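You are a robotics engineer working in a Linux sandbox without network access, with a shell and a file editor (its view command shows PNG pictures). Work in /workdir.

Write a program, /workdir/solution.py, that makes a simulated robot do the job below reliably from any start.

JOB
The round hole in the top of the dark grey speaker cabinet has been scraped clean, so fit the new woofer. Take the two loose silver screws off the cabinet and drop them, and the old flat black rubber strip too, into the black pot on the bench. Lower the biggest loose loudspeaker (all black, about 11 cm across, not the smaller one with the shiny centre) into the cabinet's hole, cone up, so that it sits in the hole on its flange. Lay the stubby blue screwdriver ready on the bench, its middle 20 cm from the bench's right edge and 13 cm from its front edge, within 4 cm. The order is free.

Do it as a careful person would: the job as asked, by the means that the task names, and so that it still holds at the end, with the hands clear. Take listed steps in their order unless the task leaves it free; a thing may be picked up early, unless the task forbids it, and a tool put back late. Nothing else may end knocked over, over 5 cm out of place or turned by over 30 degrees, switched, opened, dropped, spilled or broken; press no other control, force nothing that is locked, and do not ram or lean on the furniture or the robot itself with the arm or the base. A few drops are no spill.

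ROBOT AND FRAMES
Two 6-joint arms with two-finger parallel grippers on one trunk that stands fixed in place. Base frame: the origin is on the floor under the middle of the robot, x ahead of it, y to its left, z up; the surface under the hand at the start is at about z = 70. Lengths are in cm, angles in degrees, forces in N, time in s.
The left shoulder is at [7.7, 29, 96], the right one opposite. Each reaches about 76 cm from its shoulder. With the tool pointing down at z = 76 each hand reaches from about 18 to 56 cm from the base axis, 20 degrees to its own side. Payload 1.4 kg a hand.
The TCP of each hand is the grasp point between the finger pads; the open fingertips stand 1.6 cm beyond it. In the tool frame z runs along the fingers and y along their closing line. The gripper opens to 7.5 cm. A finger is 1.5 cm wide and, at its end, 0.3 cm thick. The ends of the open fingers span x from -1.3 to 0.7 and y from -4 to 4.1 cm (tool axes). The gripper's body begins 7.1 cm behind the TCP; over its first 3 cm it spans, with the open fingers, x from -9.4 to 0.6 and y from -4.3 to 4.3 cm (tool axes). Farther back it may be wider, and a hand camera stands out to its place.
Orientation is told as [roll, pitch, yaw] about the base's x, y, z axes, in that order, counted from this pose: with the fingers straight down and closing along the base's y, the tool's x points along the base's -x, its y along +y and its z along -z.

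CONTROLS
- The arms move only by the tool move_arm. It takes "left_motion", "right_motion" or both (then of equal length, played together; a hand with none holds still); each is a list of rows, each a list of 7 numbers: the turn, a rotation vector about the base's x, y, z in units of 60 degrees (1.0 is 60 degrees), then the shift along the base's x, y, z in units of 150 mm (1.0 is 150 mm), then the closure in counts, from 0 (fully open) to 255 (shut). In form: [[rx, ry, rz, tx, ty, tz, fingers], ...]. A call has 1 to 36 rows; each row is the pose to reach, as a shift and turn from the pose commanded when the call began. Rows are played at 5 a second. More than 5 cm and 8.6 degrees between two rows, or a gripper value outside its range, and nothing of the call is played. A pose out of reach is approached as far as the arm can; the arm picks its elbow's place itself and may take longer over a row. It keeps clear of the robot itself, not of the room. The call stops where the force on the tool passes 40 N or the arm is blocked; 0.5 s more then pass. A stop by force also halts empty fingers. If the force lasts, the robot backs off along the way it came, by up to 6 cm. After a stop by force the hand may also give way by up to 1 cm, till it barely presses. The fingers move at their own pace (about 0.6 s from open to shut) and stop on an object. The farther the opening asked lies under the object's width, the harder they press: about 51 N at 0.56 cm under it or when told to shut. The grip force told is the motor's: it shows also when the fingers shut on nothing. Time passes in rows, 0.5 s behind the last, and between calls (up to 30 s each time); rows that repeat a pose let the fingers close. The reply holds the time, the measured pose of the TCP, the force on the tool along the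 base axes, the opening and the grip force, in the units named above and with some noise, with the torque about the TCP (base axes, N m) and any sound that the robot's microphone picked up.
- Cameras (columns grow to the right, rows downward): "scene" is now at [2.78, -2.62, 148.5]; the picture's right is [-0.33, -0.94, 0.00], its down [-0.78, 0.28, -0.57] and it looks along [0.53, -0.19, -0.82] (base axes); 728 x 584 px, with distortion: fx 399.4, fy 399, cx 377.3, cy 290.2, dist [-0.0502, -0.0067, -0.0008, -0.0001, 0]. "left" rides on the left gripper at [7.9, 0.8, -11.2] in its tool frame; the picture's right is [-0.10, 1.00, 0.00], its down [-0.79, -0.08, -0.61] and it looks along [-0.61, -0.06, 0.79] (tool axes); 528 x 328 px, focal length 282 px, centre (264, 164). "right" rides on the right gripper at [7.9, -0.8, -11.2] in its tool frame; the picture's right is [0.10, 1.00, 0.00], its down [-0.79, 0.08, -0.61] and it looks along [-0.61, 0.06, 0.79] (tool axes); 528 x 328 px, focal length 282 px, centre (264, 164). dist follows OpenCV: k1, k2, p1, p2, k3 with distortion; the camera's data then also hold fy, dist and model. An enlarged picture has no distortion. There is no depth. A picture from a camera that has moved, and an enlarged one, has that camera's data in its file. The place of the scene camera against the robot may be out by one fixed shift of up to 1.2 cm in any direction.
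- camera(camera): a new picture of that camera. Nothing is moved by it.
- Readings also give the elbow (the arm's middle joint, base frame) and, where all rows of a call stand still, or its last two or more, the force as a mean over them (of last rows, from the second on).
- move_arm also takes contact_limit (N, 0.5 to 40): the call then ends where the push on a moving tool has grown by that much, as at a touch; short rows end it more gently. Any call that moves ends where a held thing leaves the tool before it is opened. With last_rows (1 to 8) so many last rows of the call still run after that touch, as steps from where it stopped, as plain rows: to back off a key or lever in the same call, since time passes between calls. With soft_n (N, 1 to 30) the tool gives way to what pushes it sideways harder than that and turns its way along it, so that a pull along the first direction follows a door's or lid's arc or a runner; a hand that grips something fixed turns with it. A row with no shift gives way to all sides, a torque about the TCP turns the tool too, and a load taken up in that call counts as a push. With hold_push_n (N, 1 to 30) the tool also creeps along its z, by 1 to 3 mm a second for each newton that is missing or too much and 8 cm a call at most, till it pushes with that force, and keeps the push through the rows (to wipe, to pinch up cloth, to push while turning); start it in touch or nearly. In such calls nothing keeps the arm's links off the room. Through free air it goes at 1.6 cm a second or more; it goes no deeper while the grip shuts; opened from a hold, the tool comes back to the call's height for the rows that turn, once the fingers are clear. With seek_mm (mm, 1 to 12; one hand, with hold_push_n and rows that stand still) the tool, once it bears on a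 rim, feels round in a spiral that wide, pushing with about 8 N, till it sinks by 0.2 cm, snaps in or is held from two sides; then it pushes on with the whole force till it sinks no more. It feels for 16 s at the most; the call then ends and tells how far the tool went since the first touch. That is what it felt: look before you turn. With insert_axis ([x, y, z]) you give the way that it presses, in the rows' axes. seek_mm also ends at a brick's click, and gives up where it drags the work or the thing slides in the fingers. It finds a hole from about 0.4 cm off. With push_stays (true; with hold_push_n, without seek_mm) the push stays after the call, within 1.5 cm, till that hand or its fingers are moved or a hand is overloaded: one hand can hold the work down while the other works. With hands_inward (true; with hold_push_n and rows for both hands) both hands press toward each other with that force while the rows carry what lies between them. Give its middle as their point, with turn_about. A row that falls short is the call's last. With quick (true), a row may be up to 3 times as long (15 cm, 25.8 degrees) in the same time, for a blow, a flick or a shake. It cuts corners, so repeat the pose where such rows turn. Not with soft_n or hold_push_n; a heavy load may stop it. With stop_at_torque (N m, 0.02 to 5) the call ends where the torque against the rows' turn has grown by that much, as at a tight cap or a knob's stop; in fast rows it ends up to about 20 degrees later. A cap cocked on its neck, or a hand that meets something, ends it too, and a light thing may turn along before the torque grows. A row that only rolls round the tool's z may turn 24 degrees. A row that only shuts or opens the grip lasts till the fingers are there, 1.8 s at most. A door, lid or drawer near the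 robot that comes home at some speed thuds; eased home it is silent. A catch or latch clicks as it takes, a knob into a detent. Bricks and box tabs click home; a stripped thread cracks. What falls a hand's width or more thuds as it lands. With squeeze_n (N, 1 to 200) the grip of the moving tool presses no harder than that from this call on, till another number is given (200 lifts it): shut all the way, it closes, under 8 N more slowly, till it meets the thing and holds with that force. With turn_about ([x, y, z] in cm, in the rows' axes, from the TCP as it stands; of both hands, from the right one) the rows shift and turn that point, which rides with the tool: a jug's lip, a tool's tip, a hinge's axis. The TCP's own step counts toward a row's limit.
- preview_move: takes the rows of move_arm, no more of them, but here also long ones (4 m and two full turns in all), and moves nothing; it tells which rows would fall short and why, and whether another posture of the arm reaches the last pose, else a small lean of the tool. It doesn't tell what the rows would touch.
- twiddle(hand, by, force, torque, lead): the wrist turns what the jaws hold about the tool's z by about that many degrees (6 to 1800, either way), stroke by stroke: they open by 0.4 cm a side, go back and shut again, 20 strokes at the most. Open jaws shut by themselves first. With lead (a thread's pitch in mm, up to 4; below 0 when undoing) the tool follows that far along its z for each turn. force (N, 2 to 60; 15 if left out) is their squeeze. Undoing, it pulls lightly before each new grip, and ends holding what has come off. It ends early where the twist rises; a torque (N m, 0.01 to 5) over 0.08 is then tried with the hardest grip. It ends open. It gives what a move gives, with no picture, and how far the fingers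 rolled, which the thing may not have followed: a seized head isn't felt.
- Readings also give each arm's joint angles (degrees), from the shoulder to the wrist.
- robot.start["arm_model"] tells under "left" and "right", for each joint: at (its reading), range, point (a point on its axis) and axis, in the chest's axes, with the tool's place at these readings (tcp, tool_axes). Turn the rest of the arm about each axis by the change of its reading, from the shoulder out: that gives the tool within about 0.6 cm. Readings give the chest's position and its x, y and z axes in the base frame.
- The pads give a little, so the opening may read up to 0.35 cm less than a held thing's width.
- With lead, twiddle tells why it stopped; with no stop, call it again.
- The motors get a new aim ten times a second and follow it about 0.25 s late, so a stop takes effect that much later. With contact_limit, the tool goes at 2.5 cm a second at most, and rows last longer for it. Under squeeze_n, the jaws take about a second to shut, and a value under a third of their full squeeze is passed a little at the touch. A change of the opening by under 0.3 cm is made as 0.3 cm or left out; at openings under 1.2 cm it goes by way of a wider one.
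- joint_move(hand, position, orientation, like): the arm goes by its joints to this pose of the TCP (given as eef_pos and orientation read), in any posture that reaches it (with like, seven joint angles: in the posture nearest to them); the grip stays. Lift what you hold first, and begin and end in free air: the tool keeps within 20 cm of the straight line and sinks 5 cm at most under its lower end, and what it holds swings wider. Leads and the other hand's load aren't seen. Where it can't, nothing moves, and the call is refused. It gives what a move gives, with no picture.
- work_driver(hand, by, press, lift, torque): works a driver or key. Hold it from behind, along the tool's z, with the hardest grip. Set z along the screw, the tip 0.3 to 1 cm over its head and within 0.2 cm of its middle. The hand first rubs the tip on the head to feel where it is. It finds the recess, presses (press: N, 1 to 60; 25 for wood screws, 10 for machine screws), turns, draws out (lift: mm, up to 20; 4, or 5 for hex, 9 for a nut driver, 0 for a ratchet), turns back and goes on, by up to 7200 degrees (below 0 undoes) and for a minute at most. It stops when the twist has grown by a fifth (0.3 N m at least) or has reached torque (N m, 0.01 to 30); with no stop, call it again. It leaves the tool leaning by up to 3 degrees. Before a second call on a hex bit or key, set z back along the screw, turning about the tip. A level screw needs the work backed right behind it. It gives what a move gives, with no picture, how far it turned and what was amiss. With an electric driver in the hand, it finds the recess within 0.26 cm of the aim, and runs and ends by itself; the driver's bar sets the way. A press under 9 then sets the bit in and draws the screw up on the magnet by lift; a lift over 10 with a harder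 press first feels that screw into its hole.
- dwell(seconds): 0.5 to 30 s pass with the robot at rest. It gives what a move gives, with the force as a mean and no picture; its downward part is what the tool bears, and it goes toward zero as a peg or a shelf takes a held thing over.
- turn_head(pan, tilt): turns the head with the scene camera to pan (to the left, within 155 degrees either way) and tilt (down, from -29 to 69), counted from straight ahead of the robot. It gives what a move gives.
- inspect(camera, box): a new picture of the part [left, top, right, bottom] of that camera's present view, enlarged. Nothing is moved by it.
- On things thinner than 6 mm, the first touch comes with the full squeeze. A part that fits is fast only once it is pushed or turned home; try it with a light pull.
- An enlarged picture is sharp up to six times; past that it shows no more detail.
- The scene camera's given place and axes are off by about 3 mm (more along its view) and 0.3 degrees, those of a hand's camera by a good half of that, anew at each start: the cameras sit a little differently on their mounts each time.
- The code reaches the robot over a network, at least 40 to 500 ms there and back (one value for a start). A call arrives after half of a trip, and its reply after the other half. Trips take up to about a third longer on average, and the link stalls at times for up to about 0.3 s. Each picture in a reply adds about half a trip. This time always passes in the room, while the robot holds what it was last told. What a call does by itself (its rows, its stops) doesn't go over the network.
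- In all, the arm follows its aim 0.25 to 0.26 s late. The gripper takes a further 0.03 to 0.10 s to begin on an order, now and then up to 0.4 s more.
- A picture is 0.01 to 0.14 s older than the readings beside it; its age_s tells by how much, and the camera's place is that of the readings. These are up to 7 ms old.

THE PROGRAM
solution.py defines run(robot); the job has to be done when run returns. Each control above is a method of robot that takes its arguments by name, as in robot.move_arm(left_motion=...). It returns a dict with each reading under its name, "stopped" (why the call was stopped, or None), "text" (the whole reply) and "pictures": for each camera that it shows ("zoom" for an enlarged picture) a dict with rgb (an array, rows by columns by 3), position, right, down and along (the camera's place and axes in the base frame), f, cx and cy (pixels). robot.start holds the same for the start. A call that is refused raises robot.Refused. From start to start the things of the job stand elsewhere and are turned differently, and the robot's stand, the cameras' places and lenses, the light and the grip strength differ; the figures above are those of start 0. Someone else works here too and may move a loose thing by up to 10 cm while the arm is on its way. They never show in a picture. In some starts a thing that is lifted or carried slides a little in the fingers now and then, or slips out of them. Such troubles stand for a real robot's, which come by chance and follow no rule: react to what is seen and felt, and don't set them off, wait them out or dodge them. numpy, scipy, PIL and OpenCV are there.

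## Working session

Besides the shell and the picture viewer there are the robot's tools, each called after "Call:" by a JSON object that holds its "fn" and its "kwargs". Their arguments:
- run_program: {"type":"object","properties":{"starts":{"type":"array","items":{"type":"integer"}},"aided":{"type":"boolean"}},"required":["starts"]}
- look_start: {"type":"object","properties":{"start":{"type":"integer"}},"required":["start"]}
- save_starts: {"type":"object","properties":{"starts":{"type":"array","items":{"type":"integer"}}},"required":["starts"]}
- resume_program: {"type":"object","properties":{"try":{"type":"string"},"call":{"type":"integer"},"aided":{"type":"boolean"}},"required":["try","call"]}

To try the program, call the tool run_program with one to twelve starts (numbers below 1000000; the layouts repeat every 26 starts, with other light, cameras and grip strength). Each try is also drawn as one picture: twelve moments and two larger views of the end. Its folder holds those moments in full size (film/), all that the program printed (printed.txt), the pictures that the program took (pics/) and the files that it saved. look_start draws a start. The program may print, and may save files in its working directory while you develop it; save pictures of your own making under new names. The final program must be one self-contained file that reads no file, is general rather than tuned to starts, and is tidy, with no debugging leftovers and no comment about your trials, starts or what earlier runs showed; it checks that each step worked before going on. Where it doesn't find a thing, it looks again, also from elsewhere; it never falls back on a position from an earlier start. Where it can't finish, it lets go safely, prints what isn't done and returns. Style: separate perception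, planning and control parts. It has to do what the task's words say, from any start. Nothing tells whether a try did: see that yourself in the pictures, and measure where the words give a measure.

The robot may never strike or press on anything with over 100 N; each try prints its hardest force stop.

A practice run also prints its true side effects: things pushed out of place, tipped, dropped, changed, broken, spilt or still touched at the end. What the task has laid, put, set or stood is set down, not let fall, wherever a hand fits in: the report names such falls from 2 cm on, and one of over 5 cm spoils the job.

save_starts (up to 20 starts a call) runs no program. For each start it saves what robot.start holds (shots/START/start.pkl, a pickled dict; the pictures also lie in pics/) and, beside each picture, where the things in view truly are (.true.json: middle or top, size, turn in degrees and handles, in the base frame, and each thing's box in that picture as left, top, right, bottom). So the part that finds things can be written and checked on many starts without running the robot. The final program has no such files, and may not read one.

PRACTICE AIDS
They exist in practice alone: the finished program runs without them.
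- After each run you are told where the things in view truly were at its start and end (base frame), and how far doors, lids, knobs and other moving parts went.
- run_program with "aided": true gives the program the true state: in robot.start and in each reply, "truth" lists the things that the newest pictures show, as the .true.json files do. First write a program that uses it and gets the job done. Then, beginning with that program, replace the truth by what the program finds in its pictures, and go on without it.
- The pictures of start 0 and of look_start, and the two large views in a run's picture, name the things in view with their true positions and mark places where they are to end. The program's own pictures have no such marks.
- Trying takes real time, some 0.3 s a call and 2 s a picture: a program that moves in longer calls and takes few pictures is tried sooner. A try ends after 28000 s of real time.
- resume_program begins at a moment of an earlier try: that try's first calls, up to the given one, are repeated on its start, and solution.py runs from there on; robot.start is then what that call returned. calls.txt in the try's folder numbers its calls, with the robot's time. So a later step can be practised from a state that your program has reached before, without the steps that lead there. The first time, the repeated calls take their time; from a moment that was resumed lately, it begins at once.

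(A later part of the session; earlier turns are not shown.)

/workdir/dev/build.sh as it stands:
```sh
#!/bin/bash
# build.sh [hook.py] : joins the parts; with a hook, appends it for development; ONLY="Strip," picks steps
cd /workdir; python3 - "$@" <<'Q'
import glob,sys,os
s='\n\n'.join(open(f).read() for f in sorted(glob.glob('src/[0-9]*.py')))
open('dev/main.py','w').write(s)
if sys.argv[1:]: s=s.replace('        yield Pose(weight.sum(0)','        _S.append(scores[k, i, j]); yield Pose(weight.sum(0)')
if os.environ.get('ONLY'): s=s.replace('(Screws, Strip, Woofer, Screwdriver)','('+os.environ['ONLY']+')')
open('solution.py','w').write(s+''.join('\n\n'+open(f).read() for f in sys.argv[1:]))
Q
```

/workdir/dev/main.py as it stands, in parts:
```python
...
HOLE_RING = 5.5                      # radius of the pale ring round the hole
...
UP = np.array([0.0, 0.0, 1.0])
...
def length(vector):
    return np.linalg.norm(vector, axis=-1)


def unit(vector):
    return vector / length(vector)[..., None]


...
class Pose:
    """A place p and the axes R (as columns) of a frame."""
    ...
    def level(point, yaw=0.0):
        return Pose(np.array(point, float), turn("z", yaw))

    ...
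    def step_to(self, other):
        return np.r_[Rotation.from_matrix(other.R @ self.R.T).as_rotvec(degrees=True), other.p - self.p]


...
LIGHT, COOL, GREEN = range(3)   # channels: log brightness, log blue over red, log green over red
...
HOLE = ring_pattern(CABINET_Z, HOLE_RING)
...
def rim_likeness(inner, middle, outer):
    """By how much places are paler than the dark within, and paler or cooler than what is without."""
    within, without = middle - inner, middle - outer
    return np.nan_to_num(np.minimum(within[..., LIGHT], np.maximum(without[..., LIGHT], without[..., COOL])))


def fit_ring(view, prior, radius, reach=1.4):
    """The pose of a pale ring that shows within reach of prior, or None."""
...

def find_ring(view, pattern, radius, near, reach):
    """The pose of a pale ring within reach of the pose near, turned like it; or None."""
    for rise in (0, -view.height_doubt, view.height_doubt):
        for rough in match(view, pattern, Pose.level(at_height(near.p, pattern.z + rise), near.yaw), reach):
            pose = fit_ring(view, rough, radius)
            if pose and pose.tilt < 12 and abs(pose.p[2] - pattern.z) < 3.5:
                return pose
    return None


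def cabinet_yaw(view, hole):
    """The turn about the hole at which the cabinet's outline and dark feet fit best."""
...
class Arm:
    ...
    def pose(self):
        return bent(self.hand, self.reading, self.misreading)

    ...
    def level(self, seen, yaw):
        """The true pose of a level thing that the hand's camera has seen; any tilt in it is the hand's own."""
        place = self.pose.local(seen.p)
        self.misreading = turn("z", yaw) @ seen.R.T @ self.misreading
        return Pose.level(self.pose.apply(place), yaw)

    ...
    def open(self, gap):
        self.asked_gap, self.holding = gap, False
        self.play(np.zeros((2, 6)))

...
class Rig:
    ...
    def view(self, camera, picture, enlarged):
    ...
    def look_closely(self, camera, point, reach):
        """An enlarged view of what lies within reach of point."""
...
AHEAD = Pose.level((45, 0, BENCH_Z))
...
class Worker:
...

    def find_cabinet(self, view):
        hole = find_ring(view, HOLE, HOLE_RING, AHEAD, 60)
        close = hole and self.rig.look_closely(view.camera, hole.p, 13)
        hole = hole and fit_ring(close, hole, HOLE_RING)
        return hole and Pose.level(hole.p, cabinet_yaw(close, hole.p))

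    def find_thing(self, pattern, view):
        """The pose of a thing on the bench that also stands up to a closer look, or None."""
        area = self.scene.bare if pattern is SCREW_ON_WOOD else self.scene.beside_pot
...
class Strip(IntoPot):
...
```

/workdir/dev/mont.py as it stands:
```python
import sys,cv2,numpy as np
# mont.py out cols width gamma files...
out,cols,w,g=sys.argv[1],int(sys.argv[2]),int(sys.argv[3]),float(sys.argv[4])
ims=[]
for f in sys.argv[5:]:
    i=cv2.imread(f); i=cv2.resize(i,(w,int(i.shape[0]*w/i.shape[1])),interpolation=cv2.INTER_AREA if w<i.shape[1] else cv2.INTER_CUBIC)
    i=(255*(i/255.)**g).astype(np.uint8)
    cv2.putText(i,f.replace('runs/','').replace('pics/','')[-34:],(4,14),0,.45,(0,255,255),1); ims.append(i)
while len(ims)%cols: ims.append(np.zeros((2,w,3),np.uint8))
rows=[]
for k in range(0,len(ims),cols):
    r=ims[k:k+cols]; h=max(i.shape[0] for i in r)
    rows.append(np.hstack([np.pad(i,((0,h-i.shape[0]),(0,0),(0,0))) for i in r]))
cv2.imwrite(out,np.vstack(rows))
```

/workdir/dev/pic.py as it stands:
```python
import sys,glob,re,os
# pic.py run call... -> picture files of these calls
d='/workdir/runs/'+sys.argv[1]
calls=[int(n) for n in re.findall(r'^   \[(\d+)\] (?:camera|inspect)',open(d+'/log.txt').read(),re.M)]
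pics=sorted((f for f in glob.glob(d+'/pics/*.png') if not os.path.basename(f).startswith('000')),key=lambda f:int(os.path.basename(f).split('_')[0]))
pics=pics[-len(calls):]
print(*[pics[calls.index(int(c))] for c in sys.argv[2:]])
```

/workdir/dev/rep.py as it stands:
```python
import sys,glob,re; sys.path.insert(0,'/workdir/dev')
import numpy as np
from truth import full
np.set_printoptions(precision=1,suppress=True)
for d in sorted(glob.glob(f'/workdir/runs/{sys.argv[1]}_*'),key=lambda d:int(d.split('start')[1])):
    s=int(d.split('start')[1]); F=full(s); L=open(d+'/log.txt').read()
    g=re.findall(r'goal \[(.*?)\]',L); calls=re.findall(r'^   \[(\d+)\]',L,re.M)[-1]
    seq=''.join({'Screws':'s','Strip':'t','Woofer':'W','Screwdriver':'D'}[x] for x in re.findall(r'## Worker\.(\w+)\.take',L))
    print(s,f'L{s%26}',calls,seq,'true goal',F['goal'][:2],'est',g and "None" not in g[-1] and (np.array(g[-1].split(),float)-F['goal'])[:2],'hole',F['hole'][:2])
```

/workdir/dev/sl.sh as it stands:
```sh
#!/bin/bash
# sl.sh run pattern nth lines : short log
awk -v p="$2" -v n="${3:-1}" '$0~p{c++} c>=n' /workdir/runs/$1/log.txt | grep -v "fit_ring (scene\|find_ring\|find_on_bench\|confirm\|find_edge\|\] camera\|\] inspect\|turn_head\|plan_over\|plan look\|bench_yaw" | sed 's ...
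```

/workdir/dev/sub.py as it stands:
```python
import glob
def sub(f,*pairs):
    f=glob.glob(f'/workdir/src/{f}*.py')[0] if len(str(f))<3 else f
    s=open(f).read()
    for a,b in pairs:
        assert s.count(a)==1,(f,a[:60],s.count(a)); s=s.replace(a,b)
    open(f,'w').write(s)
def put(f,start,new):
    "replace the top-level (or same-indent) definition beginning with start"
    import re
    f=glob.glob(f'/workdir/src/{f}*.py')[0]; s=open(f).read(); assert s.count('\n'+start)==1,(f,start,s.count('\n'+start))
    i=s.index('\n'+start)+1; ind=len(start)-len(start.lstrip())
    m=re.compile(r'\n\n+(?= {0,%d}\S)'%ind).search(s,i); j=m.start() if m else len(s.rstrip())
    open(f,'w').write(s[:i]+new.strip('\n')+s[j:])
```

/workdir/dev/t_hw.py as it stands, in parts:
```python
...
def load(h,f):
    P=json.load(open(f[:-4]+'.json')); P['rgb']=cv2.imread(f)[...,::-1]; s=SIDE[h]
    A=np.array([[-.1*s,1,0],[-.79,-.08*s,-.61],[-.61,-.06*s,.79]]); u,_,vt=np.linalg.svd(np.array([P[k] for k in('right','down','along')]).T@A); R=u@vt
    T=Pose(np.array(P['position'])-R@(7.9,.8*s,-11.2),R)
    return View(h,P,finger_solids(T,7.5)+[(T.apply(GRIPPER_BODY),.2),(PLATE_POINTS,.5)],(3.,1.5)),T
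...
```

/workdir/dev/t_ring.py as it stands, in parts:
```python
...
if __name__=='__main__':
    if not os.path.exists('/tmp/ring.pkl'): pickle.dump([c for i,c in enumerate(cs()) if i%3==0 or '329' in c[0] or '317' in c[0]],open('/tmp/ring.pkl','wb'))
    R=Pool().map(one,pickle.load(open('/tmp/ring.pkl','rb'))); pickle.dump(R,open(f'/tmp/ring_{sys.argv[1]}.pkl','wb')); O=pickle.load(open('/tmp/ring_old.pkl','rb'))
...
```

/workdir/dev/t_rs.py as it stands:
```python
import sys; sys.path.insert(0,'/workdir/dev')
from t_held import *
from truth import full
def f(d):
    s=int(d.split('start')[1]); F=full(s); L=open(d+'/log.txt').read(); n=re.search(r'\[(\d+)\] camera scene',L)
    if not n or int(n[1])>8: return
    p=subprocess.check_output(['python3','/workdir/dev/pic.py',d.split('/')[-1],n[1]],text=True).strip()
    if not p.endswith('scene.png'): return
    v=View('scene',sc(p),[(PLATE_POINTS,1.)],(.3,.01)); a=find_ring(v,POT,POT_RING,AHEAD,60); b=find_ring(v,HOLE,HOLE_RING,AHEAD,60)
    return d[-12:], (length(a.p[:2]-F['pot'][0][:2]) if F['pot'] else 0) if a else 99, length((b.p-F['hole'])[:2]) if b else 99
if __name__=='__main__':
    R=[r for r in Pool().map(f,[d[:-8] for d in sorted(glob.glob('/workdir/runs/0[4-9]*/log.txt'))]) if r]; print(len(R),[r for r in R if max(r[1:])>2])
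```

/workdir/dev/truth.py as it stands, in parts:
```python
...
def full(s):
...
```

Call:
{"fn": "run_program", "kwargs": {"starts": [329,335,336,337,338,339,340,341,342,343,344,345], "aided": true}}

```text
start 329: the program ran to its end; ended at 353 s after 174 calls; force stops 0; side effects: none; picture: runs/058_start329/film.png
truly, at the start (base frame, cm): black rubber strip middle [38.3, 22.8, 70.1], turned -24.0 degrees; black pot top [45.9, 11.5, 70.4], turned 87.0 degrees; new four-inch woofer middle [32.4, 8.4, 72.4], turned -173.0 degrees; round woofer hole top [68.8, -3.7, 82.3], turned -54.0 degrees; stubby screwdriver middle [46.0, -12.2, 71.6], turned 76.0 degrees; repair bench top top [61.5, 39.8, 70.0], turned -90.0 degrees; low black pot middle [45.9, 11.5, 74.3], turned 87.0 degrees; iron socket switch middle [27.2, -5.0, 61.1], turned to -12.0 degrees (shut -12.0, open 12.0); radio tuning knob middle [64.1, 48.3, 80.6], turned to 0.0 degrees (shut 0.0, open 270.0); radio volume knob middle [64.1, 46.0, 80.6], turned to 0.0 degrees (shut 0.0, open 270.0); radio tone knob middle [64.1, 50.6, 80.6], turned to 0.0 degrees (shut 0.0, open 270.0)
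truly, at the end (base frame, cm): black rubber strip middle [46.3, 11.4, 70.5], turned -26.0 degrees; black pot top [45.9, 11.5, 70.4], turned 87.0 degrees; old screw middle [49.7, 12.0, 70.6], turned 113.0 degrees; new four-inch woofer middle [68.4, -3.8, 84.8], turned -131.0 degrees; stubby screwdriver middle [40.0, -2.8, 71.6], turned 120.0 degrees; repair bench top top [61.5, 39.8, 70.0], turned -90.0 degrees
truly, parts that move: iron socket switch turns from -12 (shut) to 12 (open) degrees: -12 at the start, -12 to -12 on the way, -12 at the end; radio tuning knob turns from 0 (shut) to 270 (open) degrees: 0 at the start, 0 to 0 on the way, 0 at the end; radio volume knob turns from 0 (shut) to 270 (open) degrees: 0 at the start, 0 to 0 on the way, 0 at the end; radio tone knob turns from 0 (shut) to 270 (open) degrees: 0 at the start, 0 to 0 on the way, 0 at the end; right bench drawer slides from 0 (shut) to 280 (open) mm: 0 at the start, 0 to 0 on the way, 0 at the end
strip: the fingers shut to 0.03 cm

start 335: the program ran to its end; ended at 450 s after 176 calls; force stops 0; side effects: none; picture: runs/058_start335/film.png
truly, at the start (base frame, cm): black rubber strip middle [27.0, 7.0, 70.1], turned 60.0 degrees; new four-inch woofer middle [41.3, -2.9, 72.4], turned 145.0 degrees; round woofer hole top [63.8, -8.7, 82.3], turned -54.0 degrees; stubby screwdriver middle [42.7, -18.4, 71.6], turned 133.0 degrees; repair bench top top [56.5, 34.8, 70.0], turned -90.0 degrees; low black pot middle [48.9, 14.0, 74.3], turned -116.0 degrees; pink repair ticket middle [54.0, -3.8, 70.1], its own corners [[55.1, -0.2, 70.0], [50.3, -3.8, 70.0], [52.9, -7.4, 70.0], [57.7, -3.9, 70.0]], 100% lying open; terminal tag middle [61.4, 21.8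, 75.1], turned -40.0 degrees; subwoofer cabinet middle [65.7, -7.3, 80.8], turned -54.0 degrees; right bench drawer middle [37.5, 18.0, 59.7], slid to 0.0 (shut 0.0, open 28.0); amplifier board middle [60.6, 29.7, 76.6], turned -90.0 degrees; three-inch woofer middle [64.9, 24.4, 76.7], turned -78.0 degrees; short cream wire middle [65.9, 20.1, 75.1], turned -90.0 degrees
truly, at the end (base frame, cm): black rubber strip middle [49.4, 14.2, 70.5], turned -19.0 degrees; old screw middle [51.0, 12.0, 70.6], turned 140.0 degrees; new four-inch woofer middle [63.5, -8.6, 84.8], turned 126.0 degrees; stubby screwdriver middle [35.0, -6.9, 71.6], turned 124.0 degrees; repair bench top top [56.5, 34.8, 70.0], turned -90.0 degrees
truly, parts that move: right bench drawer slides from 0 (shut) to 280 (open) mm: 0 at the start, 0 to 0 on the way, 0 at the end; iron socket switch turns from -12 (shut) to 12 (open) degrees: -12 at the start, -12 to -12 on the way, -12 at the end; radio volume knob turns from 0 (shut) to 270 (open) degrees: 0 at the start, 0 to 0 on the way, 0 at the end; radio tuning knob turns from 0 (shut) to 270 (open) degrees: 0 at the start, 0 to 0 on the way, 0 at the end; radio tone knob turns from 0 (shut) to 270 (open) degrees: 0 at the start, 0 to 0 on the way, 0 at the end

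start 336: the program ran to its end; ended at 413 s after 168 calls; force stops 0; side effects: none; picture: runs/058_start336/film.png
truly, at the start (base frame, cm): black rubber strip middle [42.7, 17.8, 70.1], turned 160.0 degrees; new four-inch woofer middle [31.9, 4.8, 72.4], turned -168.0 degrees; stubby screwdriver middle [47.2, -14.9, 71.6], turned -82.0 degrees; low black pot middle [51.8, 29.0, 74.3], turned 171.0 degrees; iron socket switch middle [27.2, -5.0, 61.1], turned to -12.0 degrees (shut -12.0, open 12.0); right bench drawer middle [42.5, 23.0, 59.7], slid to 0.0 (shut 0.0, open 28.0)
truly, at the end (base frame, cm): black rubber strip middle [52.3, 28.6, 70.9], turned -171.0 degrees; new four-inch woofer middle [68.5, -3.4, 84.8], turned -107.0 degrees; stubby screwdriver middle [39.9, -2.9, 71.6], turned -85.0 degrees; repair bench top top [61.5, 39.8, 70.0], turned -90.0 degrees
truly, parts that move: iron socket switch turns from -12 (shut) to 12 (open) degrees: -12 at the start, -12 to -12 on the way, -12 at the end; right bench drawer slides from 0 (shut) to 280 (open) mm: 0 at the start, 0 to 0 on the way, 0 at the end; radio volume knob turns from 0 (shut) to 270 (open) degrees: 0 at the start, 0 to 0 on the way, 0 at the end; radio tuning knob turns from 0 (shut) to 270 (open) degrees: 0 at the start, 0 to 0 on the way, 0 at the end; radio tone knob turns from 0 (shut) to 270 (open) degrees: 0 at the start, 0 to 0 on the way, 0 at the end
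screwdriver: it slipped out of the fingers

start 337: the program ran to its end; ended at 456 s after 186 calls; force stops 0; side effects: none; picture: runs/058_start337/film.png
truly, at the start (base frame, cm): black rubber strip middle [28.6, 25.4, 70.1], turned -72.0 degrees; black pot top [43.3, 19.1, 70.4], turned 43.0 degrees; new four-inch woofer middle [41.7, 2.7, 72.4], turned 71.0 degrees; round woofer hole top [63.8, -3.7, 82.3], turned -54.0 degrees; stubby screwdriver middle [43.5, -15.1, 71.6], turned -72.0 degrees; repair bench top top [56.5, 39.8, 70.0], turned -90.0 degrees; low black pot middle [43.3, 19.1, 74.3], turned 43.0 degrees; pink repair ticket middle [54.0, 1.2, 70.1], its own corners [[55.1, 4.8, 70.0], [50.3, 1.3, 70.0], [52.9, -2.4, 70.0], [57.7, 1.1, 70.0]], 100% lying open; right bench drawer middle [37.5, 23.0, 59.7], slid to 0.0 (shut 0.0, open 28.0); subwoofer cabinet middle [65.7, -2.3, 80.8], turned -54.0 degrees
truly, at the end (base frame, cm): black rubber strip middle [43.6, 18.5, 70.7], turned -7.0 degrees; black pot top [43.3, 19.1, 70.4], turned 43.0 degrees; new four-inch woofer middle [63.4, -3.5, 84.8], turned 62.0 degrees; stubby screwdriver middle [35.6, -2.6, 71.6], turned -44.0 degrees; repair bench top top [56.5, 39.8, 70.0], turned -90.0 degrees
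truly, parts that move: right bench drawer slides from 0 (shut) to 280 (open) mm: 0 at the start, 0 to 0 on the way, 0 at the end; radio volume knob turns from 0 (shut) to 270 (open) degrees: 0 at the start, 0 to 0 on the way, 0 at the end; iron socket switch turns from -12 (shut) to 12 (open) degrees: -12 at the start, -12 to -12 on the way, -12 at the end; radio tuning knob turns from 0 (shut) to 270 (open) degrees: 0 at the start, 0 to 0 on the way, 0 at the end; radio tone knob turns from 0 (shut) to 270 (open) degrees: 0 at the start, 0 to 0 on the way, 0 at the end; iron heat dial turns from 0 (shut) to 240 (open) degrees: 140 at the start, 140 to 140 on the way, 140 at the end
strip: the fingers shut to 0.0 cm

start 338: the program ran to its end; ended at 397 s after 186 calls; force stops 0; side effects: none; picture: runs/058_start338/film.png
truly, at the start (base frame, cm): black rubber strip middle [35.0, 5.2, 70.1], turned -161.0 degrees; new four-inch woofer middle [30.4, -7.2, 72.4], turned 78.0 degrees; round woofer hole top [63.8, -8.7, 82.3], turned -54.0 degrees; stubby screwdriver middle [41.0, -18.2, 71.6], turned -98.0 degrees; repair bench top top [56.5, 34.8, 70.0], turned -90.0 degrees; low black pot middle [50.0, 16.3, 74.3], turned 85.0 degrees; pink repair ticket middle [54.0, -3.8, 70.1], its own corners [[55.1, -0.2, 70.0], [50.3, -3.8, 70.0], [52.9, -7.4, 70.0], [57.7, -3.9, 70.0]], 100% lying open; terminal tag middle [61.4, 21.8, 75.1], turned -40.0 degrees; iron socket switch middle [22.2, -10.0, 61.1], turned to -12.0 degrees (shut -12.0, open 12.0); subwoofer cabinet middle [65.7, -7.3, 80.8], turned -54.0 degrees; right bench drawer middle [37.5, 18.0, 59.7], slid to 0.0 (shut 0.0, open 28.0); amplifier board middle [60.6, 29.7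, 76.6], turned -90.0 degrees; three-inch woofer middle [64.9, 24.4, 76.7], turned -78.0 degrees; short cream wire middle [65.9, 20.1, 75.1], turned -90.0 degrees; radio volume knob middle [59.1, 41.0, 80.6], turned to 0.0 degrees (shut 0.0, open 270.0)
truly, at the end (base frame, cm): black rubber strip middle [50.1, 15.4, 70.5], turned 173.0 degrees; new four-inch woofer middle [63.4, -8.5, 84.8], turned 141.0 degrees; stubby screwdriver middle [34.9, -8.1, 71.6], turned -94.0 degrees; repair bench top top [56.5, 34.8, 70.0], turned -90.0 degrees
truly, parts that move: iron socket switch turns from -12 (shut) to 12 (open) degrees: -12 at the start, -12 to -12 on the way, -12 at the end; right bench drawer slides from 0 (shut) to 280 (open) mm: 0 at the start, 0 to 0 on the way, 0 at the end; radio volume knob turns from 0 (shut) to 270 (open) degrees: 0 at the start, 0 to 0 on the way, 0 at the end; radio tuning knob turns from 0 (shut) to 270 (open) degrees: 0 at the start, 0 to 0 on the way, 0 at the end; radio tone knob turns from 0 (shut) to 270 (open) degrees: 0 at the start, 0 to 0 on the way, 0 at the end

start 339: the program ran to its end; ended at 429 s after 176 calls; force stops 0; side effects: none; picture: runs/058_start339/film.png
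truly, at the start (base frame, cm): black rubber strip middle [33.1, 24.3, 70.1], turned -108.0 degrees; new four-inch woofer middle [22.8, -3.0, 72.4], turned 20.0 degrees; round woofer hole top [58.8, -8.7, 82.3], turned -54.0 degrees; stubby screwdriver middle [35.6, -20.9, 71.6], turned -45.0 degrees; repair bench top top [51.5, 34.8, 70.0], turned -90.0 degrees; pink repair ticket middle [49.0, -3.8, 70.1], its own corners [[50.1, -0.2, 70.0], [45.3, -3.8, 70.0], [47.9, -7.4, 70.0], [52.7, -3.9, 70.0]], 100% lying open; subwoofer cabinet middle [60.7, -7.3, 80.8], turned -54.0 degrees; low black pot middle [42.9, 26.1, 74.3], turned -30.0 degrees; terminal tag middle [56.4, 21.8, 75.1], turned -40.0 degrees
truly, at the end (base frame, cm): black rubber strip middle [43.2, 26.1, 70.9], turned -8.0 degrees; old screw middle [46.4, 27.1, 70.6], turned 122.0 degrees; old screw middle [46.5, 26.3, 70.7], turned -45.0 degrees; new four-inch woofer middle [58.4, -8.7, 84.8], turned 69.0 degrees; stubby screwdriver middle [28.8, -8.0, 71.6], turned -90.0 degrees; repair bench top top [51.5, 34.8, 70.0], turned -90.0 degrees
truly, parts that move: radio volume knob turns from 0 (shut) to 270 (open) degrees: 0 at the start, 0 to 0 on the way, 0 at the end; radio tuning knob turns from 0 (shut) to 270 (open) degrees: 0 at the start, 0 to 0 on the way, 0 at the end; radio tone knob turns from 0 (shut) to 270 (open) degrees: 0 at the start, 0 to 0 on the way, 0 at the end

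start 340: the program ran to its end; ended at 553 s after 225 calls; force stops 0; side effects: none; picture: runs/058_start340/film.png
truly, at the start (base frame, cm): black rubber strip middle [31.9, -1.7, 70.1], turned 88.0 degrees; black pot top [52.3, -16.0, 70.4], turned 13.0 degrees; new four-inch woofer middle [27.7, -22.8, 72.4], turned 159.0 degrees; round woofer hole top [42.5, -47.7, 82.3], turned -99.0 degrees; stubby screwdriver middle [19.1, -38.5, 71.6], turned -93.0 degrees; repair bench top top [68.1, -11.8, 70.0], turned -135.0 degrees; subwoofer cabinet middle [44.8, -48.1, 80.8], turned -99.0 degrees; pink repair ticket middle [39.0, -37.3, 70.1], its own corners [[42.4, -35.6, 70.0], [36.4, -34.6, 70.0], [35.7, -39.1, 70.0], [41.6, -40.0, 70.0]], 100% lying open; low black pot middle [52.3, -16.0, 74.3], turned 13.0 degrees; red speaker wire middle [54.0, -39.2, 72.3]; black speaker wire middle [54.3, -38.9, 72.4]; black flat screwdriver middle [39.4, -64.3, 72.9], turned -128.0 degrees
truly, at the end (base frame, cm): black rubber strip middle [52.7, -16.2, 70.5], turned 16.0 degrees; new four-inch woofer middle [42.8, -47.5, 84.8], turned 129.0 degrees; stubby screwdriver middle [21.4, -26.6, 71.6], turned -111.0 degrees; repair bench top top [68.1, -11.8, 70.0], turned -135.0 degrees; subwoofer cabinet middle [44.8, -48.1, 80.8], turned -99.0 degrees; black flat screwdriver middle [39.4, -64.3, 72.9], turned -128.0 degrees; pink repair ticket middle [39.0, -37.3, 70.1], its own corners [[42.4, -35.6, 70.0], [36.4, -34.6, 70.0], [35.7, -39.1, 70.0], [41.6, -40.0, 70.0]], 100% lying open
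truly, parts that move: iron heat dial turns from 0 (shut) to 240 (open) degrees: 140 at the start, 140 to 140 on the way, 140 at the end; radio volume knob turns from 0 (shut) to 270 (open) degrees: 0 at the start, 0 to 0 on the way, 0 at the end; right bench drawer slides from 0 (shut) to 280 (open) mm: 0 at the start, 0 to 0 on the way, 0 at the end; radio tuning knob turns from 0 (shut) to 270 (open) degrees: 0 at the start, 0 to 0 on the way, 0 at the end; work lamp switch turns from -12 (shut) to 12 (open) degrees: 12 at the start, 12 to 12 on the way, 12 at the end; iron socket switch turns from -12 (shut) to 12 (open) degrees: -12 at the start, -12 to -12 on the way, -12 at the end
woofer: the fingers shut to 0.0 cm

start 341: the program ran to its end; ended at 349 s after 166 calls; force stops 0; side effects: none; picture: runs/058_start341/film.png
truly, at the start (base frame, cm): black rubber strip middle [35.5, 23.3, 70.1], turned -100.0 degrees; new four-inch woofer middle [28.2, -9.6, 72.4], turned -65.0 degrees; round woofer hole top [63.8, -3.7, 82.3], turned -54.0 degrees; stubby screwdriver middle [40.9, -13.9, 71.6], turned 98.0 degrees; repair bench top top [56.5, 39.8, 70.0], turned -90.0 degrees; low black pot middle [47.4, 21.1, 74.3], turned 16.0 degrees; pink repair ticket middle [54.0, 1.2, 70.1], its own corners [[55.1, 4.8, 70.0], [50.3, 1.2, 70.0], [52.9, -2.4, 70.0], [57.7, 1.1, 70.0]], 100% lying open; subwoofer cabinet middle [65.7, -2.3, 80.8], turned -54.0 degrees; terminal tag middle [61.4, 26.8, 75.1], turned -40.0 degrees; right bench drawer middle [37.5, 23.0, 59.7], slid to 0.0 (shut 0.0, open 28.0); amplifier board middle [60.6, 34.7, 76.6], turned -90.0 degrees
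truly, at the end (base frame, cm): black rubber strip middle [47.8, 20.9, 70.7], turned -19.0 degrees; new four-inch woofer middle [63.4, -3.7, 84.8], turned -16.0 degrees; stubby screwdriver middle [34.9, -2.7, 71.6], turned 103.0 degrees; repair bench top top [56.5, 39.8, 70.0], turned -90.0 degrees
truly, parts that move: right bench drawer slides from 0 (shut) to 280 (open) mm: 0 at the start, 0 to 0 on the way, 0 at the end; radio volume knob turns from 0 (shut) to 270 (open) degrees: 0 at the start, 0 to 0 on the way, 0 at the end; radio tuning knob turns from 0 (shut) to 270 (open) degrees: 0 at the start, 0 to 0 on the way, 0 at the end; radio tone knob turns from 0 (shut) to 270 (open) degrees: 0 at the start, 0 to 0 on the way, 0 at the end; left bench drawer slides from 0 (shut) to 280 (open) mm: 0 at the start, 0 to 0 on the way, 0 at the end; iron socket switch turns from -12 (shut) to 12 (open) degrees: -12 at the start, -12 to -12 on the way, -12 at the end

start 342: the program ran to its end; ended at 345 s after 173 calls; force stops 0; side effects: none; picture: runs/058_start342/film.png
truly, at the start (base frame, cm): black rubber strip middle [28.3, 14.1, 70.1], turned 75.0 degrees; black pot top [47.5, 15.9, 70.4], turned 123.0 degrees; new four-inch woofer middle [41.4, -0.1, 72.4], turned 154.0 degrees; round woofer hole top [68.8, -3.7, 82.3], turned -54.0 degrees; stubby screwdriver middle [45.9, -14.3, 71.6], turned -91.0 degrees; repair bench top top [61.5, 39.8, 70.0], turned -90.0 degrees; low black pot middle [47.5, 15.9, 74.3], turned 123.0 degrees; iron socket switch middle [27.2, -5.0, 61.1], turned to -12.0 degrees (shut -12.0, open 12.0); pink repair ticket middle [59.0, 1.2, 70.1], its own corners [[60.1, 4.8, 70.0], [55.3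, 1.2, 70.0], [57.9, -2.4, 70.0], [62.7, 1.1, 70.0]], 100% lying open; right bench drawer middle [42.5, 23.0, 59.7], slid to 0.0 (shut 0.0, open 28.0)
truly, at the end (base frame, cm): black rubber strip middle [47.6, 15.7, 70.7], turned -9.0 degrees; black pot top [47.5, 15.9, 70.4], turned 123.0 degrees; new four-inch woofer middle [68.4, -3.5, 84.8], turned 139.0 degrees; stubby screwdriver middle [40.5, -3.2, 71.6], turned -74.0 degrees; repair bench top top [61.5, 39.8, 70.0], turned -90.0 degrees
truly, parts that move: iron socket switch turns from -12 (shut) to 12 (open) degrees: -12 at the start, -12 to -12 on the way, -12 at the end; right bench drawer slides from 0 (shut) to 280 (open) mm: 0 at the start, 0 to 0 on the way, 0 at the end; radio volume knob turns from 0 (shut) to 270 (open) degrees: 0 at the start, 0 to 0 on the way, 0 at the end; radio tuning knob turns from 0 (shut) to 270 (open) degrees: 0 at the start, 0 to 0 on the way, 0 at the end; radio tone knob turns from 0 (shut) to 270 (open) degrees: 0 at the start, 0 to 0 on the way, 0 at the end
screwdriver: no way to reach it
screwdriver: no way to reach it
screwdriver: no way to reach it
Not done: the screwdriver in its place on the bench

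start 343: the program ran to its end; ended at 367 s after 176 calls; force stops 0; side effects: none; picture: runs/058_start343/film.png
truly, at the start (base frame, cm): black rubber strip middle [37.6, 14.6, 70.1], turned 142.0 degrees; new four-inch woofer middle [31.9, -3.1, 72.4], turned -124.0 degrees; stubby screwdriver middle [47.2, -13.4, 71.6], turned -63.0 degrees; low black pot middle [52.9, 28.0, 74.3], turned 67.0 degrees; iron socket switch middle [27.2, -5.0, 61.1], turned to -12.0 degrees (shut -12.0, open 12.0); right bench drawer middle [42.5, 23.0, 59.7], slid to 0.0 (shut 0.0, open 28.0)
truly, at the end (base frame, cm): black rubber strip middle [53.3, 27.1, 70.5], turned -172.0 degrees; new four-inch woofer middle [69.2, -3.6, 84.8], turned -102.0 degrees; stubby screwdriver middle [39.1, -2.2, 71.6], turned -41.0 degrees; repair bench top top [61.5, 39.8, 70.0], turned -90.0 degrees
truly, parts that move: iron socket switch turns from -12 (shut) to 12 (open) degrees: -12 at the start, -12 to -12 on the way, -12 at the end; right bench drawer slides from 0 (shut) to 280 (open) mm: 0 at the start, 0 to 0 on the way, 0 at the end; radio volume knob turns from 0 (shut) to 270 (open) degrees: 0 at the start, 0 to 0 on the way, 0 at the end; radio tuning knob turns from 0 (shut) to 270 (open) degrees: 0 at the start, 0 to 0 on the way, 0 at the end; radio tone knob turns from 0 (shut) to 270 (open) degrees: 0 at the start, 0 to 0 on the way, 0 at the end
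screw: the cabinet is not where it was
strip: the fingers shut to 0.0 cm

start 344: the program ran to its end; ended at 401 s after 160 calls; force stops 0; side effects: none; picture: runs/058_start344/film.png
truly, at the start (base frame, cm): black rubber strip middle [28.2, 12.8, 70.1], turned -51.0 degrees; black pot top [47.7, 26.8, 70.4], turned 158.0 degrees; new four-inch woofer middle [38.5, 9.6, 72.4], turned 93.0 degrees; stubby screwdriver middle [48.9, -8.8, 71.6], turned -50.0 degrees; repair bench top top [61.5, 44.8, 70.0], turned -90.0 degrees; low black pot middle [47.7, 26.8, 74.3], turned 158.0 degrees; iron socket switch middle [27.2, 0.0, 61.1], turned to -12.0 degrees (shut -12.0, open 12.0); right bench drawer middle [42.5, 28.0, 59.7], slid to 0.0 (shut 0.0, open 28.0); terminal tag middle [66.4, 31.8, 75.1], turned -40.0 degrees; pink repair ticket middle [59.0, 6.2, 70.1], its own corners [[60.1, 9.8, 70.0], [55.3, 6.2, 70.0], [57.9, 2.6, 70.0], [62.8, 6.1, 70.0]], 100% lying open; amplifier board middle [65.6, 39.7, 76.6], turned -90.0 degrees
truly, at the end (base frame, cm): black rubber strip middle [47.7, 27.5, 70.8], turned -21.0 degrees; new four-inch woofer middle [68.6, 1.7, 84.8], turned 91.0 degrees; stubby screwdriver middle [40.1, 2.8, 71.6], turned -40.0 degrees; repair bench top top [61.5, 44.8, 70.0], turned -90.0 degrees
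truly, parts that move: iron socket switch turns from -12 (shut) to 12 (open) degrees: -12 at the start, -12 to -12 on the way, -12 at the end; right bench drawer slides from 0 (shut) to 280 (open) mm: 0 at the start, 0 to 0 on the way, 0 at the end; radio volume knob turns from 0 (shut) to 270 (open) degrees: 0 at the start, 0 to 0 on the way, 0 at the end; radio tuning knob turns from 0 (shut) to 270 (open) degrees: 0 at the start, 0 to 0 on the way, 0 at the end; radio tone knob turns from 0 (shut) to 270 (open) degrees: 0 at the start, 0 to 0 on the way, 0 at the end
woofer: the left arm was stopped: stopped in row 4 (left hand): the arm was blocked; the commanded pose is now the measured one

start 345: the program ran to its end; ended at 443 s after 215 calls; force stops 0; side effects: none; picture: runs/058_start345/film.png
truly, at the start (base frame, cm): black rubber strip middle [22.7, 11.7, 70.1], turned -10.0 degrees; black pot top [37.7, 17.5, 70.4], turned 36.0 degrees; new four-inch woofer middle [28.0, -6.1, 72.4], turned -91.0 degrees; round woofer hole top [58.8, -8.7, 82.3], turned -54.0 degrees; stubby screwdriver middle [38.5, -18.1, 71.6], turned -27.0 degrees; repair bench top top [51.5, 34.8, 70.0], turned -90.0 degrees; low black pot middle [37.7, 17.5, 74.3], turned 36.0 degrees; terminal tag middle [56.4, 21.8, 75.1], turned -40.0 degrees; amplifier board middle [55.6, 29.7, 76.6], turned -90.0 degrees; pink repair ticket middle [49.0, -3.8, 70.1], its own corners [[50.1, -0.2, 70.0], [45.3, -3.8, 70.0], [47.9, -7.4, 70.0], [52.7, -3.9, 70.0]], 100% lying open; three-inch woofer middle [59.9, 24.4, 76.7], turned -78.0 degrees; subwoofer cabinet middle [60.7, -7.3, 80.8], turned -54.0 degrees; short cream wire middle [60.9, 20.1, 75.1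], turned -90.0 degrees; radio volume knob middle [54.1, 41.0, 80.6], turned to 0.0 degrees (shut 0.0, open 270.0); black speaker wire middle [60.9, 5.8, 72.4]; red speaker wire middle [60.9, 5.4, 72.3]
truly, at the end (base frame, cm): black rubber strip middle [37.6, 16.9, 70.9], turned -143.0 degrees; black pot top [37.7, 17.4, 70.4], turned 37.0 degrees; new four-inch woofer middle [58.6, -8.4, 84.8], turned -30.0 degrees; stubby screwdriver middle [28.8, -7.5, 71.6], turned 67.0 degrees; repair bench top top [51.5, 34.8, 70.0], turned -90.0 degrees
truly, parts that move: radio volume knob turns from 0 (shut) to 270 (open) degrees: 0 at the start, 0 to 0 on the way, 0 at the end; radio tuning knob turns from 0 (shut) to 270 (open) degrees: 0 at the start, 0 to 0 on the way, 0 at the end; right bench drawer slides from 0 (shut) to 280 (open) mm: 0 at the start, 0 to 0 on the way, 0 at the end; radio tone knob turns from 0 (shut) to 270 (open) degrees: 0 at the start, 0 to 0 on the way, 0 at the end
strip: it slipped out of the fingers
```

```bash
cd /workdir; python3 dev/rep.py 058 | cut -d' ' -f1-4,7- | sed 's/hole.*//; s/\[.*est//' | tr '\n' ';'; echo; grep -A9 "Screwdriver.done" runs/058_start342/log.txt | grep -c . ; awk '/Screwdriver.done/{c++} c>=1&&c<=2' runs/058_start342/log.txt | grep "Screwdriver.done\|find_edge\|confirm.*DRIVER\|camera scene" | cut -c1-150; grep -B3 -A2 "blocked" runs/058_start344/log.txt | cut -c1-250 | head -7
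```

```text
329 L17 174 ssttWD  [ 0.  -0.1] ;335 L23 176 sstWD  [ 0.  -0.8] ;336 L24 168 sstWDD  [ 0.5 -1.1] ;337 L25 186 ssttWD  [-0.6 -1.3] ;338 L0 186 sstWD  [-1.5 -0.3] ;339 L1 176 sstWD  [-0.3  0.5] ;340 L2 225 sstWWD  [-0.2  0.3] ;341 L3 166 sstWD  [-0.8 -1.1] ;342 L4 173 sstWDDDD  [-3.7  0.9] ;343 L5 176 sssttWD  [ 1.1 -0.1] ;344 L6 160 sstWD  [1.1 0.6] ;345 L7 215 ssttWD  [ 0.1 -0.9] ;
43
## Worker.Screwdriver.done
   [132] camera scene
   confirm (scene DRIVER [ 45.09 -13.18  71.95]) -> <[ 45.05 -13.31  71.95] y-95 t0.0>
   find_edge (scene [23.5  13.2  87.13] [ 1.   -0.03  0.  ] 26) -> <[26.01 16.3  70.  ] y-0 t0.0>
   confirm (scene DRIVER [ 45.05 -13.31  71.95]) -> <[ 45.09 -13.2   71.95] y-94 t0.0>
   find_edge (scene [ 43.04 -24.99  87.13] [0. 1. 0.] 20) -> <[ 46.32 -21.54  70.  ] y89 t0.0>
   confirm (scene DRIVER [ 45.05 -13.31  71.95]) -> <[ 45.09 -13.2   71.95] y-94 t0.0>
## Worker.Screwdriver.done
   [156] camera scene
   confirm (scene DRIVER [39.81 -2.33 71.95]) -> <[39.72 -2.46 71.95] y-78 t0.0>
   find_edge (scene [ 5.71 33.59 73.24] [ 1.   -0.01  0.  ] 26) -> <[25.96 33.53 70.  ] y-0 t0.0>
   confirm (scene DRIVER [39.72 -2.46 71.95]) -> <[39.87 -2.33 71.95] y-78 t0.0>
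   find_edge (scene [25.46 -4.02 73.24] [0. 1. 0.] 20) -> None
   [161] camera scene
   find_edge (scene [25.46 -4.02 73.24] [0. 1. 0.] 20) -> <[ 36.73 -21.23  70.  ] y85 t0.0>
   confirm (scene DRIVER [39.72 -2.46 71.95]) -> <[40.15 -2.41 71.95] y-78 t0.0>
   fit_woofer (scene <[70.12  2.94 98.51] y139 t15.4>) -> <[72.63  2.98 96.54] y139 t12.1>
   fit_held_woofer (scene <[70.42  1.74 98.72] y141 t13.5> 6) -> <[72.63  2.98 96.54] y139 t12.1>
   [116] l 10r [-3.   -1.66 -0.29] -> [62.75  4.54 97.92] az-60/86 F [8.5, -0.8, -6.9] gap 0.19 
   [117] l 4r [-0.14  0.35  1.24] -> [62.63  4.93 95.25] az-59/82 F [2.0, -0.2, -3.3] gap 0.19 stopped in row 4 (left hand): the arm was blocked; the commanded pose is now the measured one q [9.4, 54.8, 0.0, 79.4, -32.6, 41.0, 87.6]
  !! Worker.Woofer.put the left arm was stopped: stopped in row 4 (left hand): the arm was blocked; the commanded pose is now the measured one
   [118] l 10r [ 0.07 -0.01  7.22] -> [63.01  4.91 99.59] az-59/80 F [-1.0, 0.7, -8.5] gap 0.19 
   [119] l 5r [-0.26  0.06  1.82] -> [ 63.04   4.99 100.97] az-59/81 F [3.1, -1.2, -7.4] gap 0.19 
```

```bash
cd /workdir; python3 - <<'Q'
import sys; sys.path.insert(0,'dev')
from sub import *
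put('5','    def find_cabinet','''
    def find_cabinet(self, view):
        """The cabinet's pose if its hole shows, and a closer look finds that at the right height; else None."""
        hole = find_ring(view, HOLE, HOLE_RING, AHEAD, 60)
        close = hole and self.rig.look_closely(view.camera, hole.p, 13)
        hole = hole and fit_ring(close, hole, HOLE_RING)
        return Pose.level(hole.p, cabinet_yaw(close, hole.p)) if hole and lies_like(hole, HOLE) else None
''')
sub('2',('def find_ring(','''def lies_like(pose, pattern):
    return pose.tilt < 12 and abs(pose.p[2] - pattern.z) < 3.5


def find_ring('''),('if pose and pose.tilt < 12 and abs(pose.p[2] - pattern.z) < 3.5:','if pose and lies_like(pose, pattern):'))
Q
grep "^   \[.*blocked" runs/0[3-5]*/log.txt | sed 's/stopped in.*one//; s/log.txt//; s/  */ /g' | cut -c6-135; echo; bash dev/sl.sh 058_start329 "Strip.take" 1 16 112 | grep -v "2r \[0\|^##"; for r in 058_start345 058_start336; do grep -B4 "!!.*slipped" runs/$r/log.txt | sed 's/  */ /g' | cut -c1-120 | head -4; done; grep -h "TRUE black" runs/058_start345/log.txt | head -3; grep -B1 "fit_ring (left.*None" runs/058_start343/log.txt
```

```text
032_start115/: [136] l 9r [-2.3 -1.16 1.81] -> [65.25 2.94 94.48] az-59/82 F [1.5, 0.1, -2.8] gap 0.18 
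058_start344/: [117] l 4r [-0.14 0.35 1.24] -> [62.63 4.93 95.25] az-59/82 F [2.0, -0.2, -3.3] gap 0.19 q [9.4, 54.8, 0.0, 79.4, -

 plan reach it (7.91 (left <[0.55 -0. 1.5] y-0 t160.0>))
 [77] l 24r [18.52 -28.19 -25.84] -> [33.81 23.85 79.04] az-23/19 F [0.8, -0.1, 1.4] gap 7.51 
 [80] l 9r [3.32 -0.96 -5.27] -> [36.6 22.88 73.48] az-21/20 F [-3.0, 0.9, 2.4] gap 3.81 
 [81] l 3r [0.27 0.07 0.41] -> [36.84 22.82 73.59] az-21/20 F [-0.8, 0.3, -1.7] gap 3.81 
 [82] l 14r [0. 0. 0.] -> [36.99 22.81 71.36] az-21/20 F [-3.2, 0.5, 10.1] gap 3.77 T
 [84] l 14r [0. 0. 0.] -> [36.83 22.32 71.31] az-25/20 F [-2.5, 0.4, 9.7] gap 1.8 T
 [85] l 5r [0. 0. 0.] -> [37.05 22.33 71.31] az-24/21 F [-3.7, 0.0, 6.7] gap 0.03 squeeze_n
 !! Strip.take the fingers shut to 0.03 cm
 [87] l 8r [0.2 -0.04 5.14] -> [36.99 22.73 75.43] az-21/20 F [4.2, -1.5, -3.7] gap 1.05 
 [90] l 2r [0. 0. 0.] -> [24.83 10.22 71.62] az141/21 F [-1.7, 0.7, 7.6] gap 1.85 
 [91] l 14r [0. 0. 0.] -> [24.83 10.19 71.59] az140/21 F [-2.2, 0.3, 9.3] gap 1.85 hold_push_n insert_axis
 [92] l 5r [0. 0. 0.] -> [24.84 10.23 71.62] az141/21 F [1.1, -1.4, 7.7] gap 1.29 squeeze_n
 [93] l 9r [ 0.22 -0.22 6.6 ] -> [24.77 10.51 72.03] az140/21 F [0.4, 0.1, 0.9] gap 0.0 stopped in row 4 (left hand): th
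 [133] r 2r [0. 0. 0.] -> [ 46.63 -12.17 71.93] az6/10 F [-2.6, -1.3, 6.8] gap 4.41 
 [134] r 14r [0. 0. 0.] -> [ 46.63 -12.17 71.91] az6/10 F [-5.9, -2.3, 8.3] gap 4.41 hold_push_n insert_axis
 [135] r 5r [0. 0. 0.] -> [ 46.81 -12.13 71.85] az4/11 F [-2.2, 0.3, 7.2] gap 3.59 squeeze_n
 [136] r 8r [-1.05 -0.02 5.26] -> [ 45.21 -12.58 74.8 ] az8/9 F [-0.2, -0.1, -0.1] gap 0.0 stopped in row 8 (right hand)
       TRUE black rubber strip [22.6, 11.8, 70.1] -20.0 0
       TRUE black rubber strip [36.1, 14.3, 85.5] -122.0 18
       TRUE black rubber strip [38.3, 18.2, 81.6] -123.0 20
   [40] inspect left
   fit_ring (left <[69.24 -3.59 86.39] y36 t0.0> 5.50) -> None
```

```bash
cd /workdir; grep -h "TRUE black" runs/058_start329/log.txt | head -2; python3 dev/mont.py /tmp/h.png 2 528 0.8 $(python3 dev/pic.py 058_start343 40) $(python3 dev/pic.py 058_start329 78);  python3 - <<'Q'
import glob,re
# all strip attempts: outcome, with true displacement
import sys; sys.path.insert(0,'dev'); from truth import full; import numpy as np
for d in sorted(glob.glob('runs/0[4-5]*/log.txt')):
    L=open(d).read(); F=full(int(d.split('start')[1][:-8]))
    for m in re.finditer(r'!! Worker\.(?:Strip.take) (.*)',L):
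        t=re.search(r'TRUE black rubber strip \[(.*?)\] (\S+)',L[m.end():]); c=np.array(eval(t[1])) if t else np.zeros(3)
        print(d[5:8]+'/'+d[14:17],m[1][-14:],(c-F['strip'][0])[:2].round(1) if c[2]<71 else 'same',end='; ')
print(sum('Strip.take' in open(d).read() for d in glob.glob('runs/0[4-5]*/log.txt')))
Q
```

```text
       TRUE black rubber strip [31.3, 25.1, 70.1] -23.0 0
       TRUE black rubber strip [42.6, 12.8, 86.1] -30.0 39
040/139 of the fingers [-1.1  9.4]; 040/142 shut to 0.0 cm [8.3 1.3]; 040/142 shut to 0.0 cm [8.7 1.1]; 040/144 shut to 0.0 cm [-8.9  2.7]; 042/149 shut to 0.0 cm [-2.1 -8.4]; 042/149 shut to 0.0 cm [-2.  -8.2]; 042/149 shut to 0.0 cm [-2.  -8.2]; 046/170 hut to 0.01 cm [-6.7 -1.1]; 046/175 hut to 0.02 cm [ 0.  -0.1]; 046/184 of the fingers [-0.9 -5. ]; 049/188 shut to 0.0 cm [-0.1 -0.1]; 049/189 shut to 0.0 cm [-0.3 -0.4]; 049/189 e measured one [-0.5 -0.6]; 052/318 e measured one [0.6 0.3]; 052/318 shut to 0.0 cm [0.6 0.2]; 052/319 e measured one [-0.1  0. ]; 057/318 shut to 0.0 cm [0.4 0.2]; 057/327 shut to 0.0 cm [-6.  -5.7]; 057/334 shut to 0.0 cm [-4.7  2.2]; 058/329 hut to 0.03 cm [-7.   2.3]; 058/337 shut to 0.0 cm [5.8 2.9]; 058/343 shut to 0.0 cm [-5.1 -3.5]; 058/345 of the fingers [-0.1  0.1]; 74
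```

View /tmp/h.png

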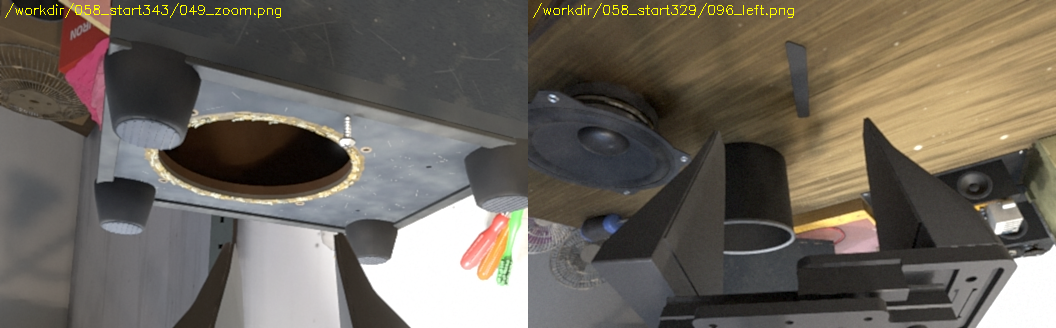

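```bash
cd /workdir; python3 - <<'Q'
import sys; sys.path.insert(0,'dev')
from sub import *
sub('/workdir/dev/t_ring.py',("or '317' in c[0]","or '317' in c[0] or '343' in c[0]"))
Q
rm /tmp/ring.pkl; bash dev/build.sh dev/hook.py; python3 dev/t_ring.py old | cut -c1-230; python3 - <<'Q'
import sys; sys.path.insert(0,'/workdir/dev')
from sub import *
sub('2',('np.maximum(without[..., LIGHT], without[..., COOL])','without[..., LIGHT] + 0.6 * abs(without[..., COOL])'),('paler or cooler than','paler or of another hue than'))
Q
bash dev/build.sh dev/hook.py; python3 dev/t_ring.py new; python3 dev/t_rs.py | cut -c1-300
```

```text
('camera', 5.1) 183 none ['052_start318:120', '057_start318:104'] inl [39.64 46.   52.  ] share [0.87 0.91] moved 0.0 [(0.0, '058_start345:26'), (0.0, '058_start345:52')]
('camera', 5.5) 53 none ['046_start172:45', '046_start210:16', '050_start236:42', '052_start322:46', '057_start324:44', '058_start343:15'] inl [27.04 30.2  49.  ] share [0.63 0.7 ] moved 0.0 [(0.0, '058_start343:54'), (0.0, '058_s
('inspect', 5.5) 88 none ['042_start154:107', '044_start152:56', '057_start329:280', '058_start343:40'] inl [24.7 42.  49. ] share [0.68 0.82] moved 0.0 [(0.0, '058_start344:41'), (0.0, '058_start345:13')]
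('camera', 5.1) 183 none ['052_start318:120', '057_start318:104'] inl [35. 42. 49.] share [0.81 0.86] moved 0.13 [(0.34, '040_start141:89'), (0.38, '058_start344:57')]
('camera', 5.5) 53 none ['046_start210:16', '052_start322:46', '058_start343:15'] inl [26.04 35.2  56.  ] share [0.64 0.73] moved 0.09 [(1.05, '046_start170:15'), (1.87, '052_start317:15')]
('inspect', 5.5) 88 none ['057_start329:280'] inl [36.88 48.7  52.  ] share [0.86 0.89] moved 0.23 [(0.5, '052_start318:13'), (0.69, '057_start318:13')]
110 [('042_start152', 0, np.float64(2.75088084512238)), ('044_start152', 0, np.float64(2.759119368630278)), ('045_start152', 0, np.float64(2.759119368630278)), ('049_start189', np.float64(1.8653268010530781), np.float64(2.1221175825417404)), ('052_start314', np.float64(2.013404886171395), np.float64
```

```bash
cd /workdir; python3 - <<'Q'
import sys,pickle,os; sys.path.insert(0,'/workdir/dev')
from t_hw import *
C=pickle.load(open('/tmp/ring.pkl','rb')); R=pickle.load(open('/tmp/ring_new.pkl','rb')); O=pickle.load(open('/tmp/ring_old.pkl','rb'))
for kind in sorted({r[1] for r in R}):
    D=[]
    for c,r,o in zip(C,R,O):
        if r[1]==kind and r[2] and o[2]:
            P=json.load(open(c[3][:-4]+'.json')); u=unit(o[2].p-P['position']); d=r[2].p-o[2].p; D.append((d@u,length(d-(d@u)*u),o[2].step_to(r[2])[:3]@unit(np.cross(UP,u))))
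    print(kind,np.median(D,0),np.std(D,0))
Q
```

```text
('camera', 5.1) [-0.13  0.02  0.23] [0.08 0.02 0.43]
('camera', 5.5) [-0.08  0.03  0.05] [0.29 0.1  0.8 ]
('inspect', 5.5) [-0.23  0.02  0.28] [0.09 0.03 0.4 ]
```

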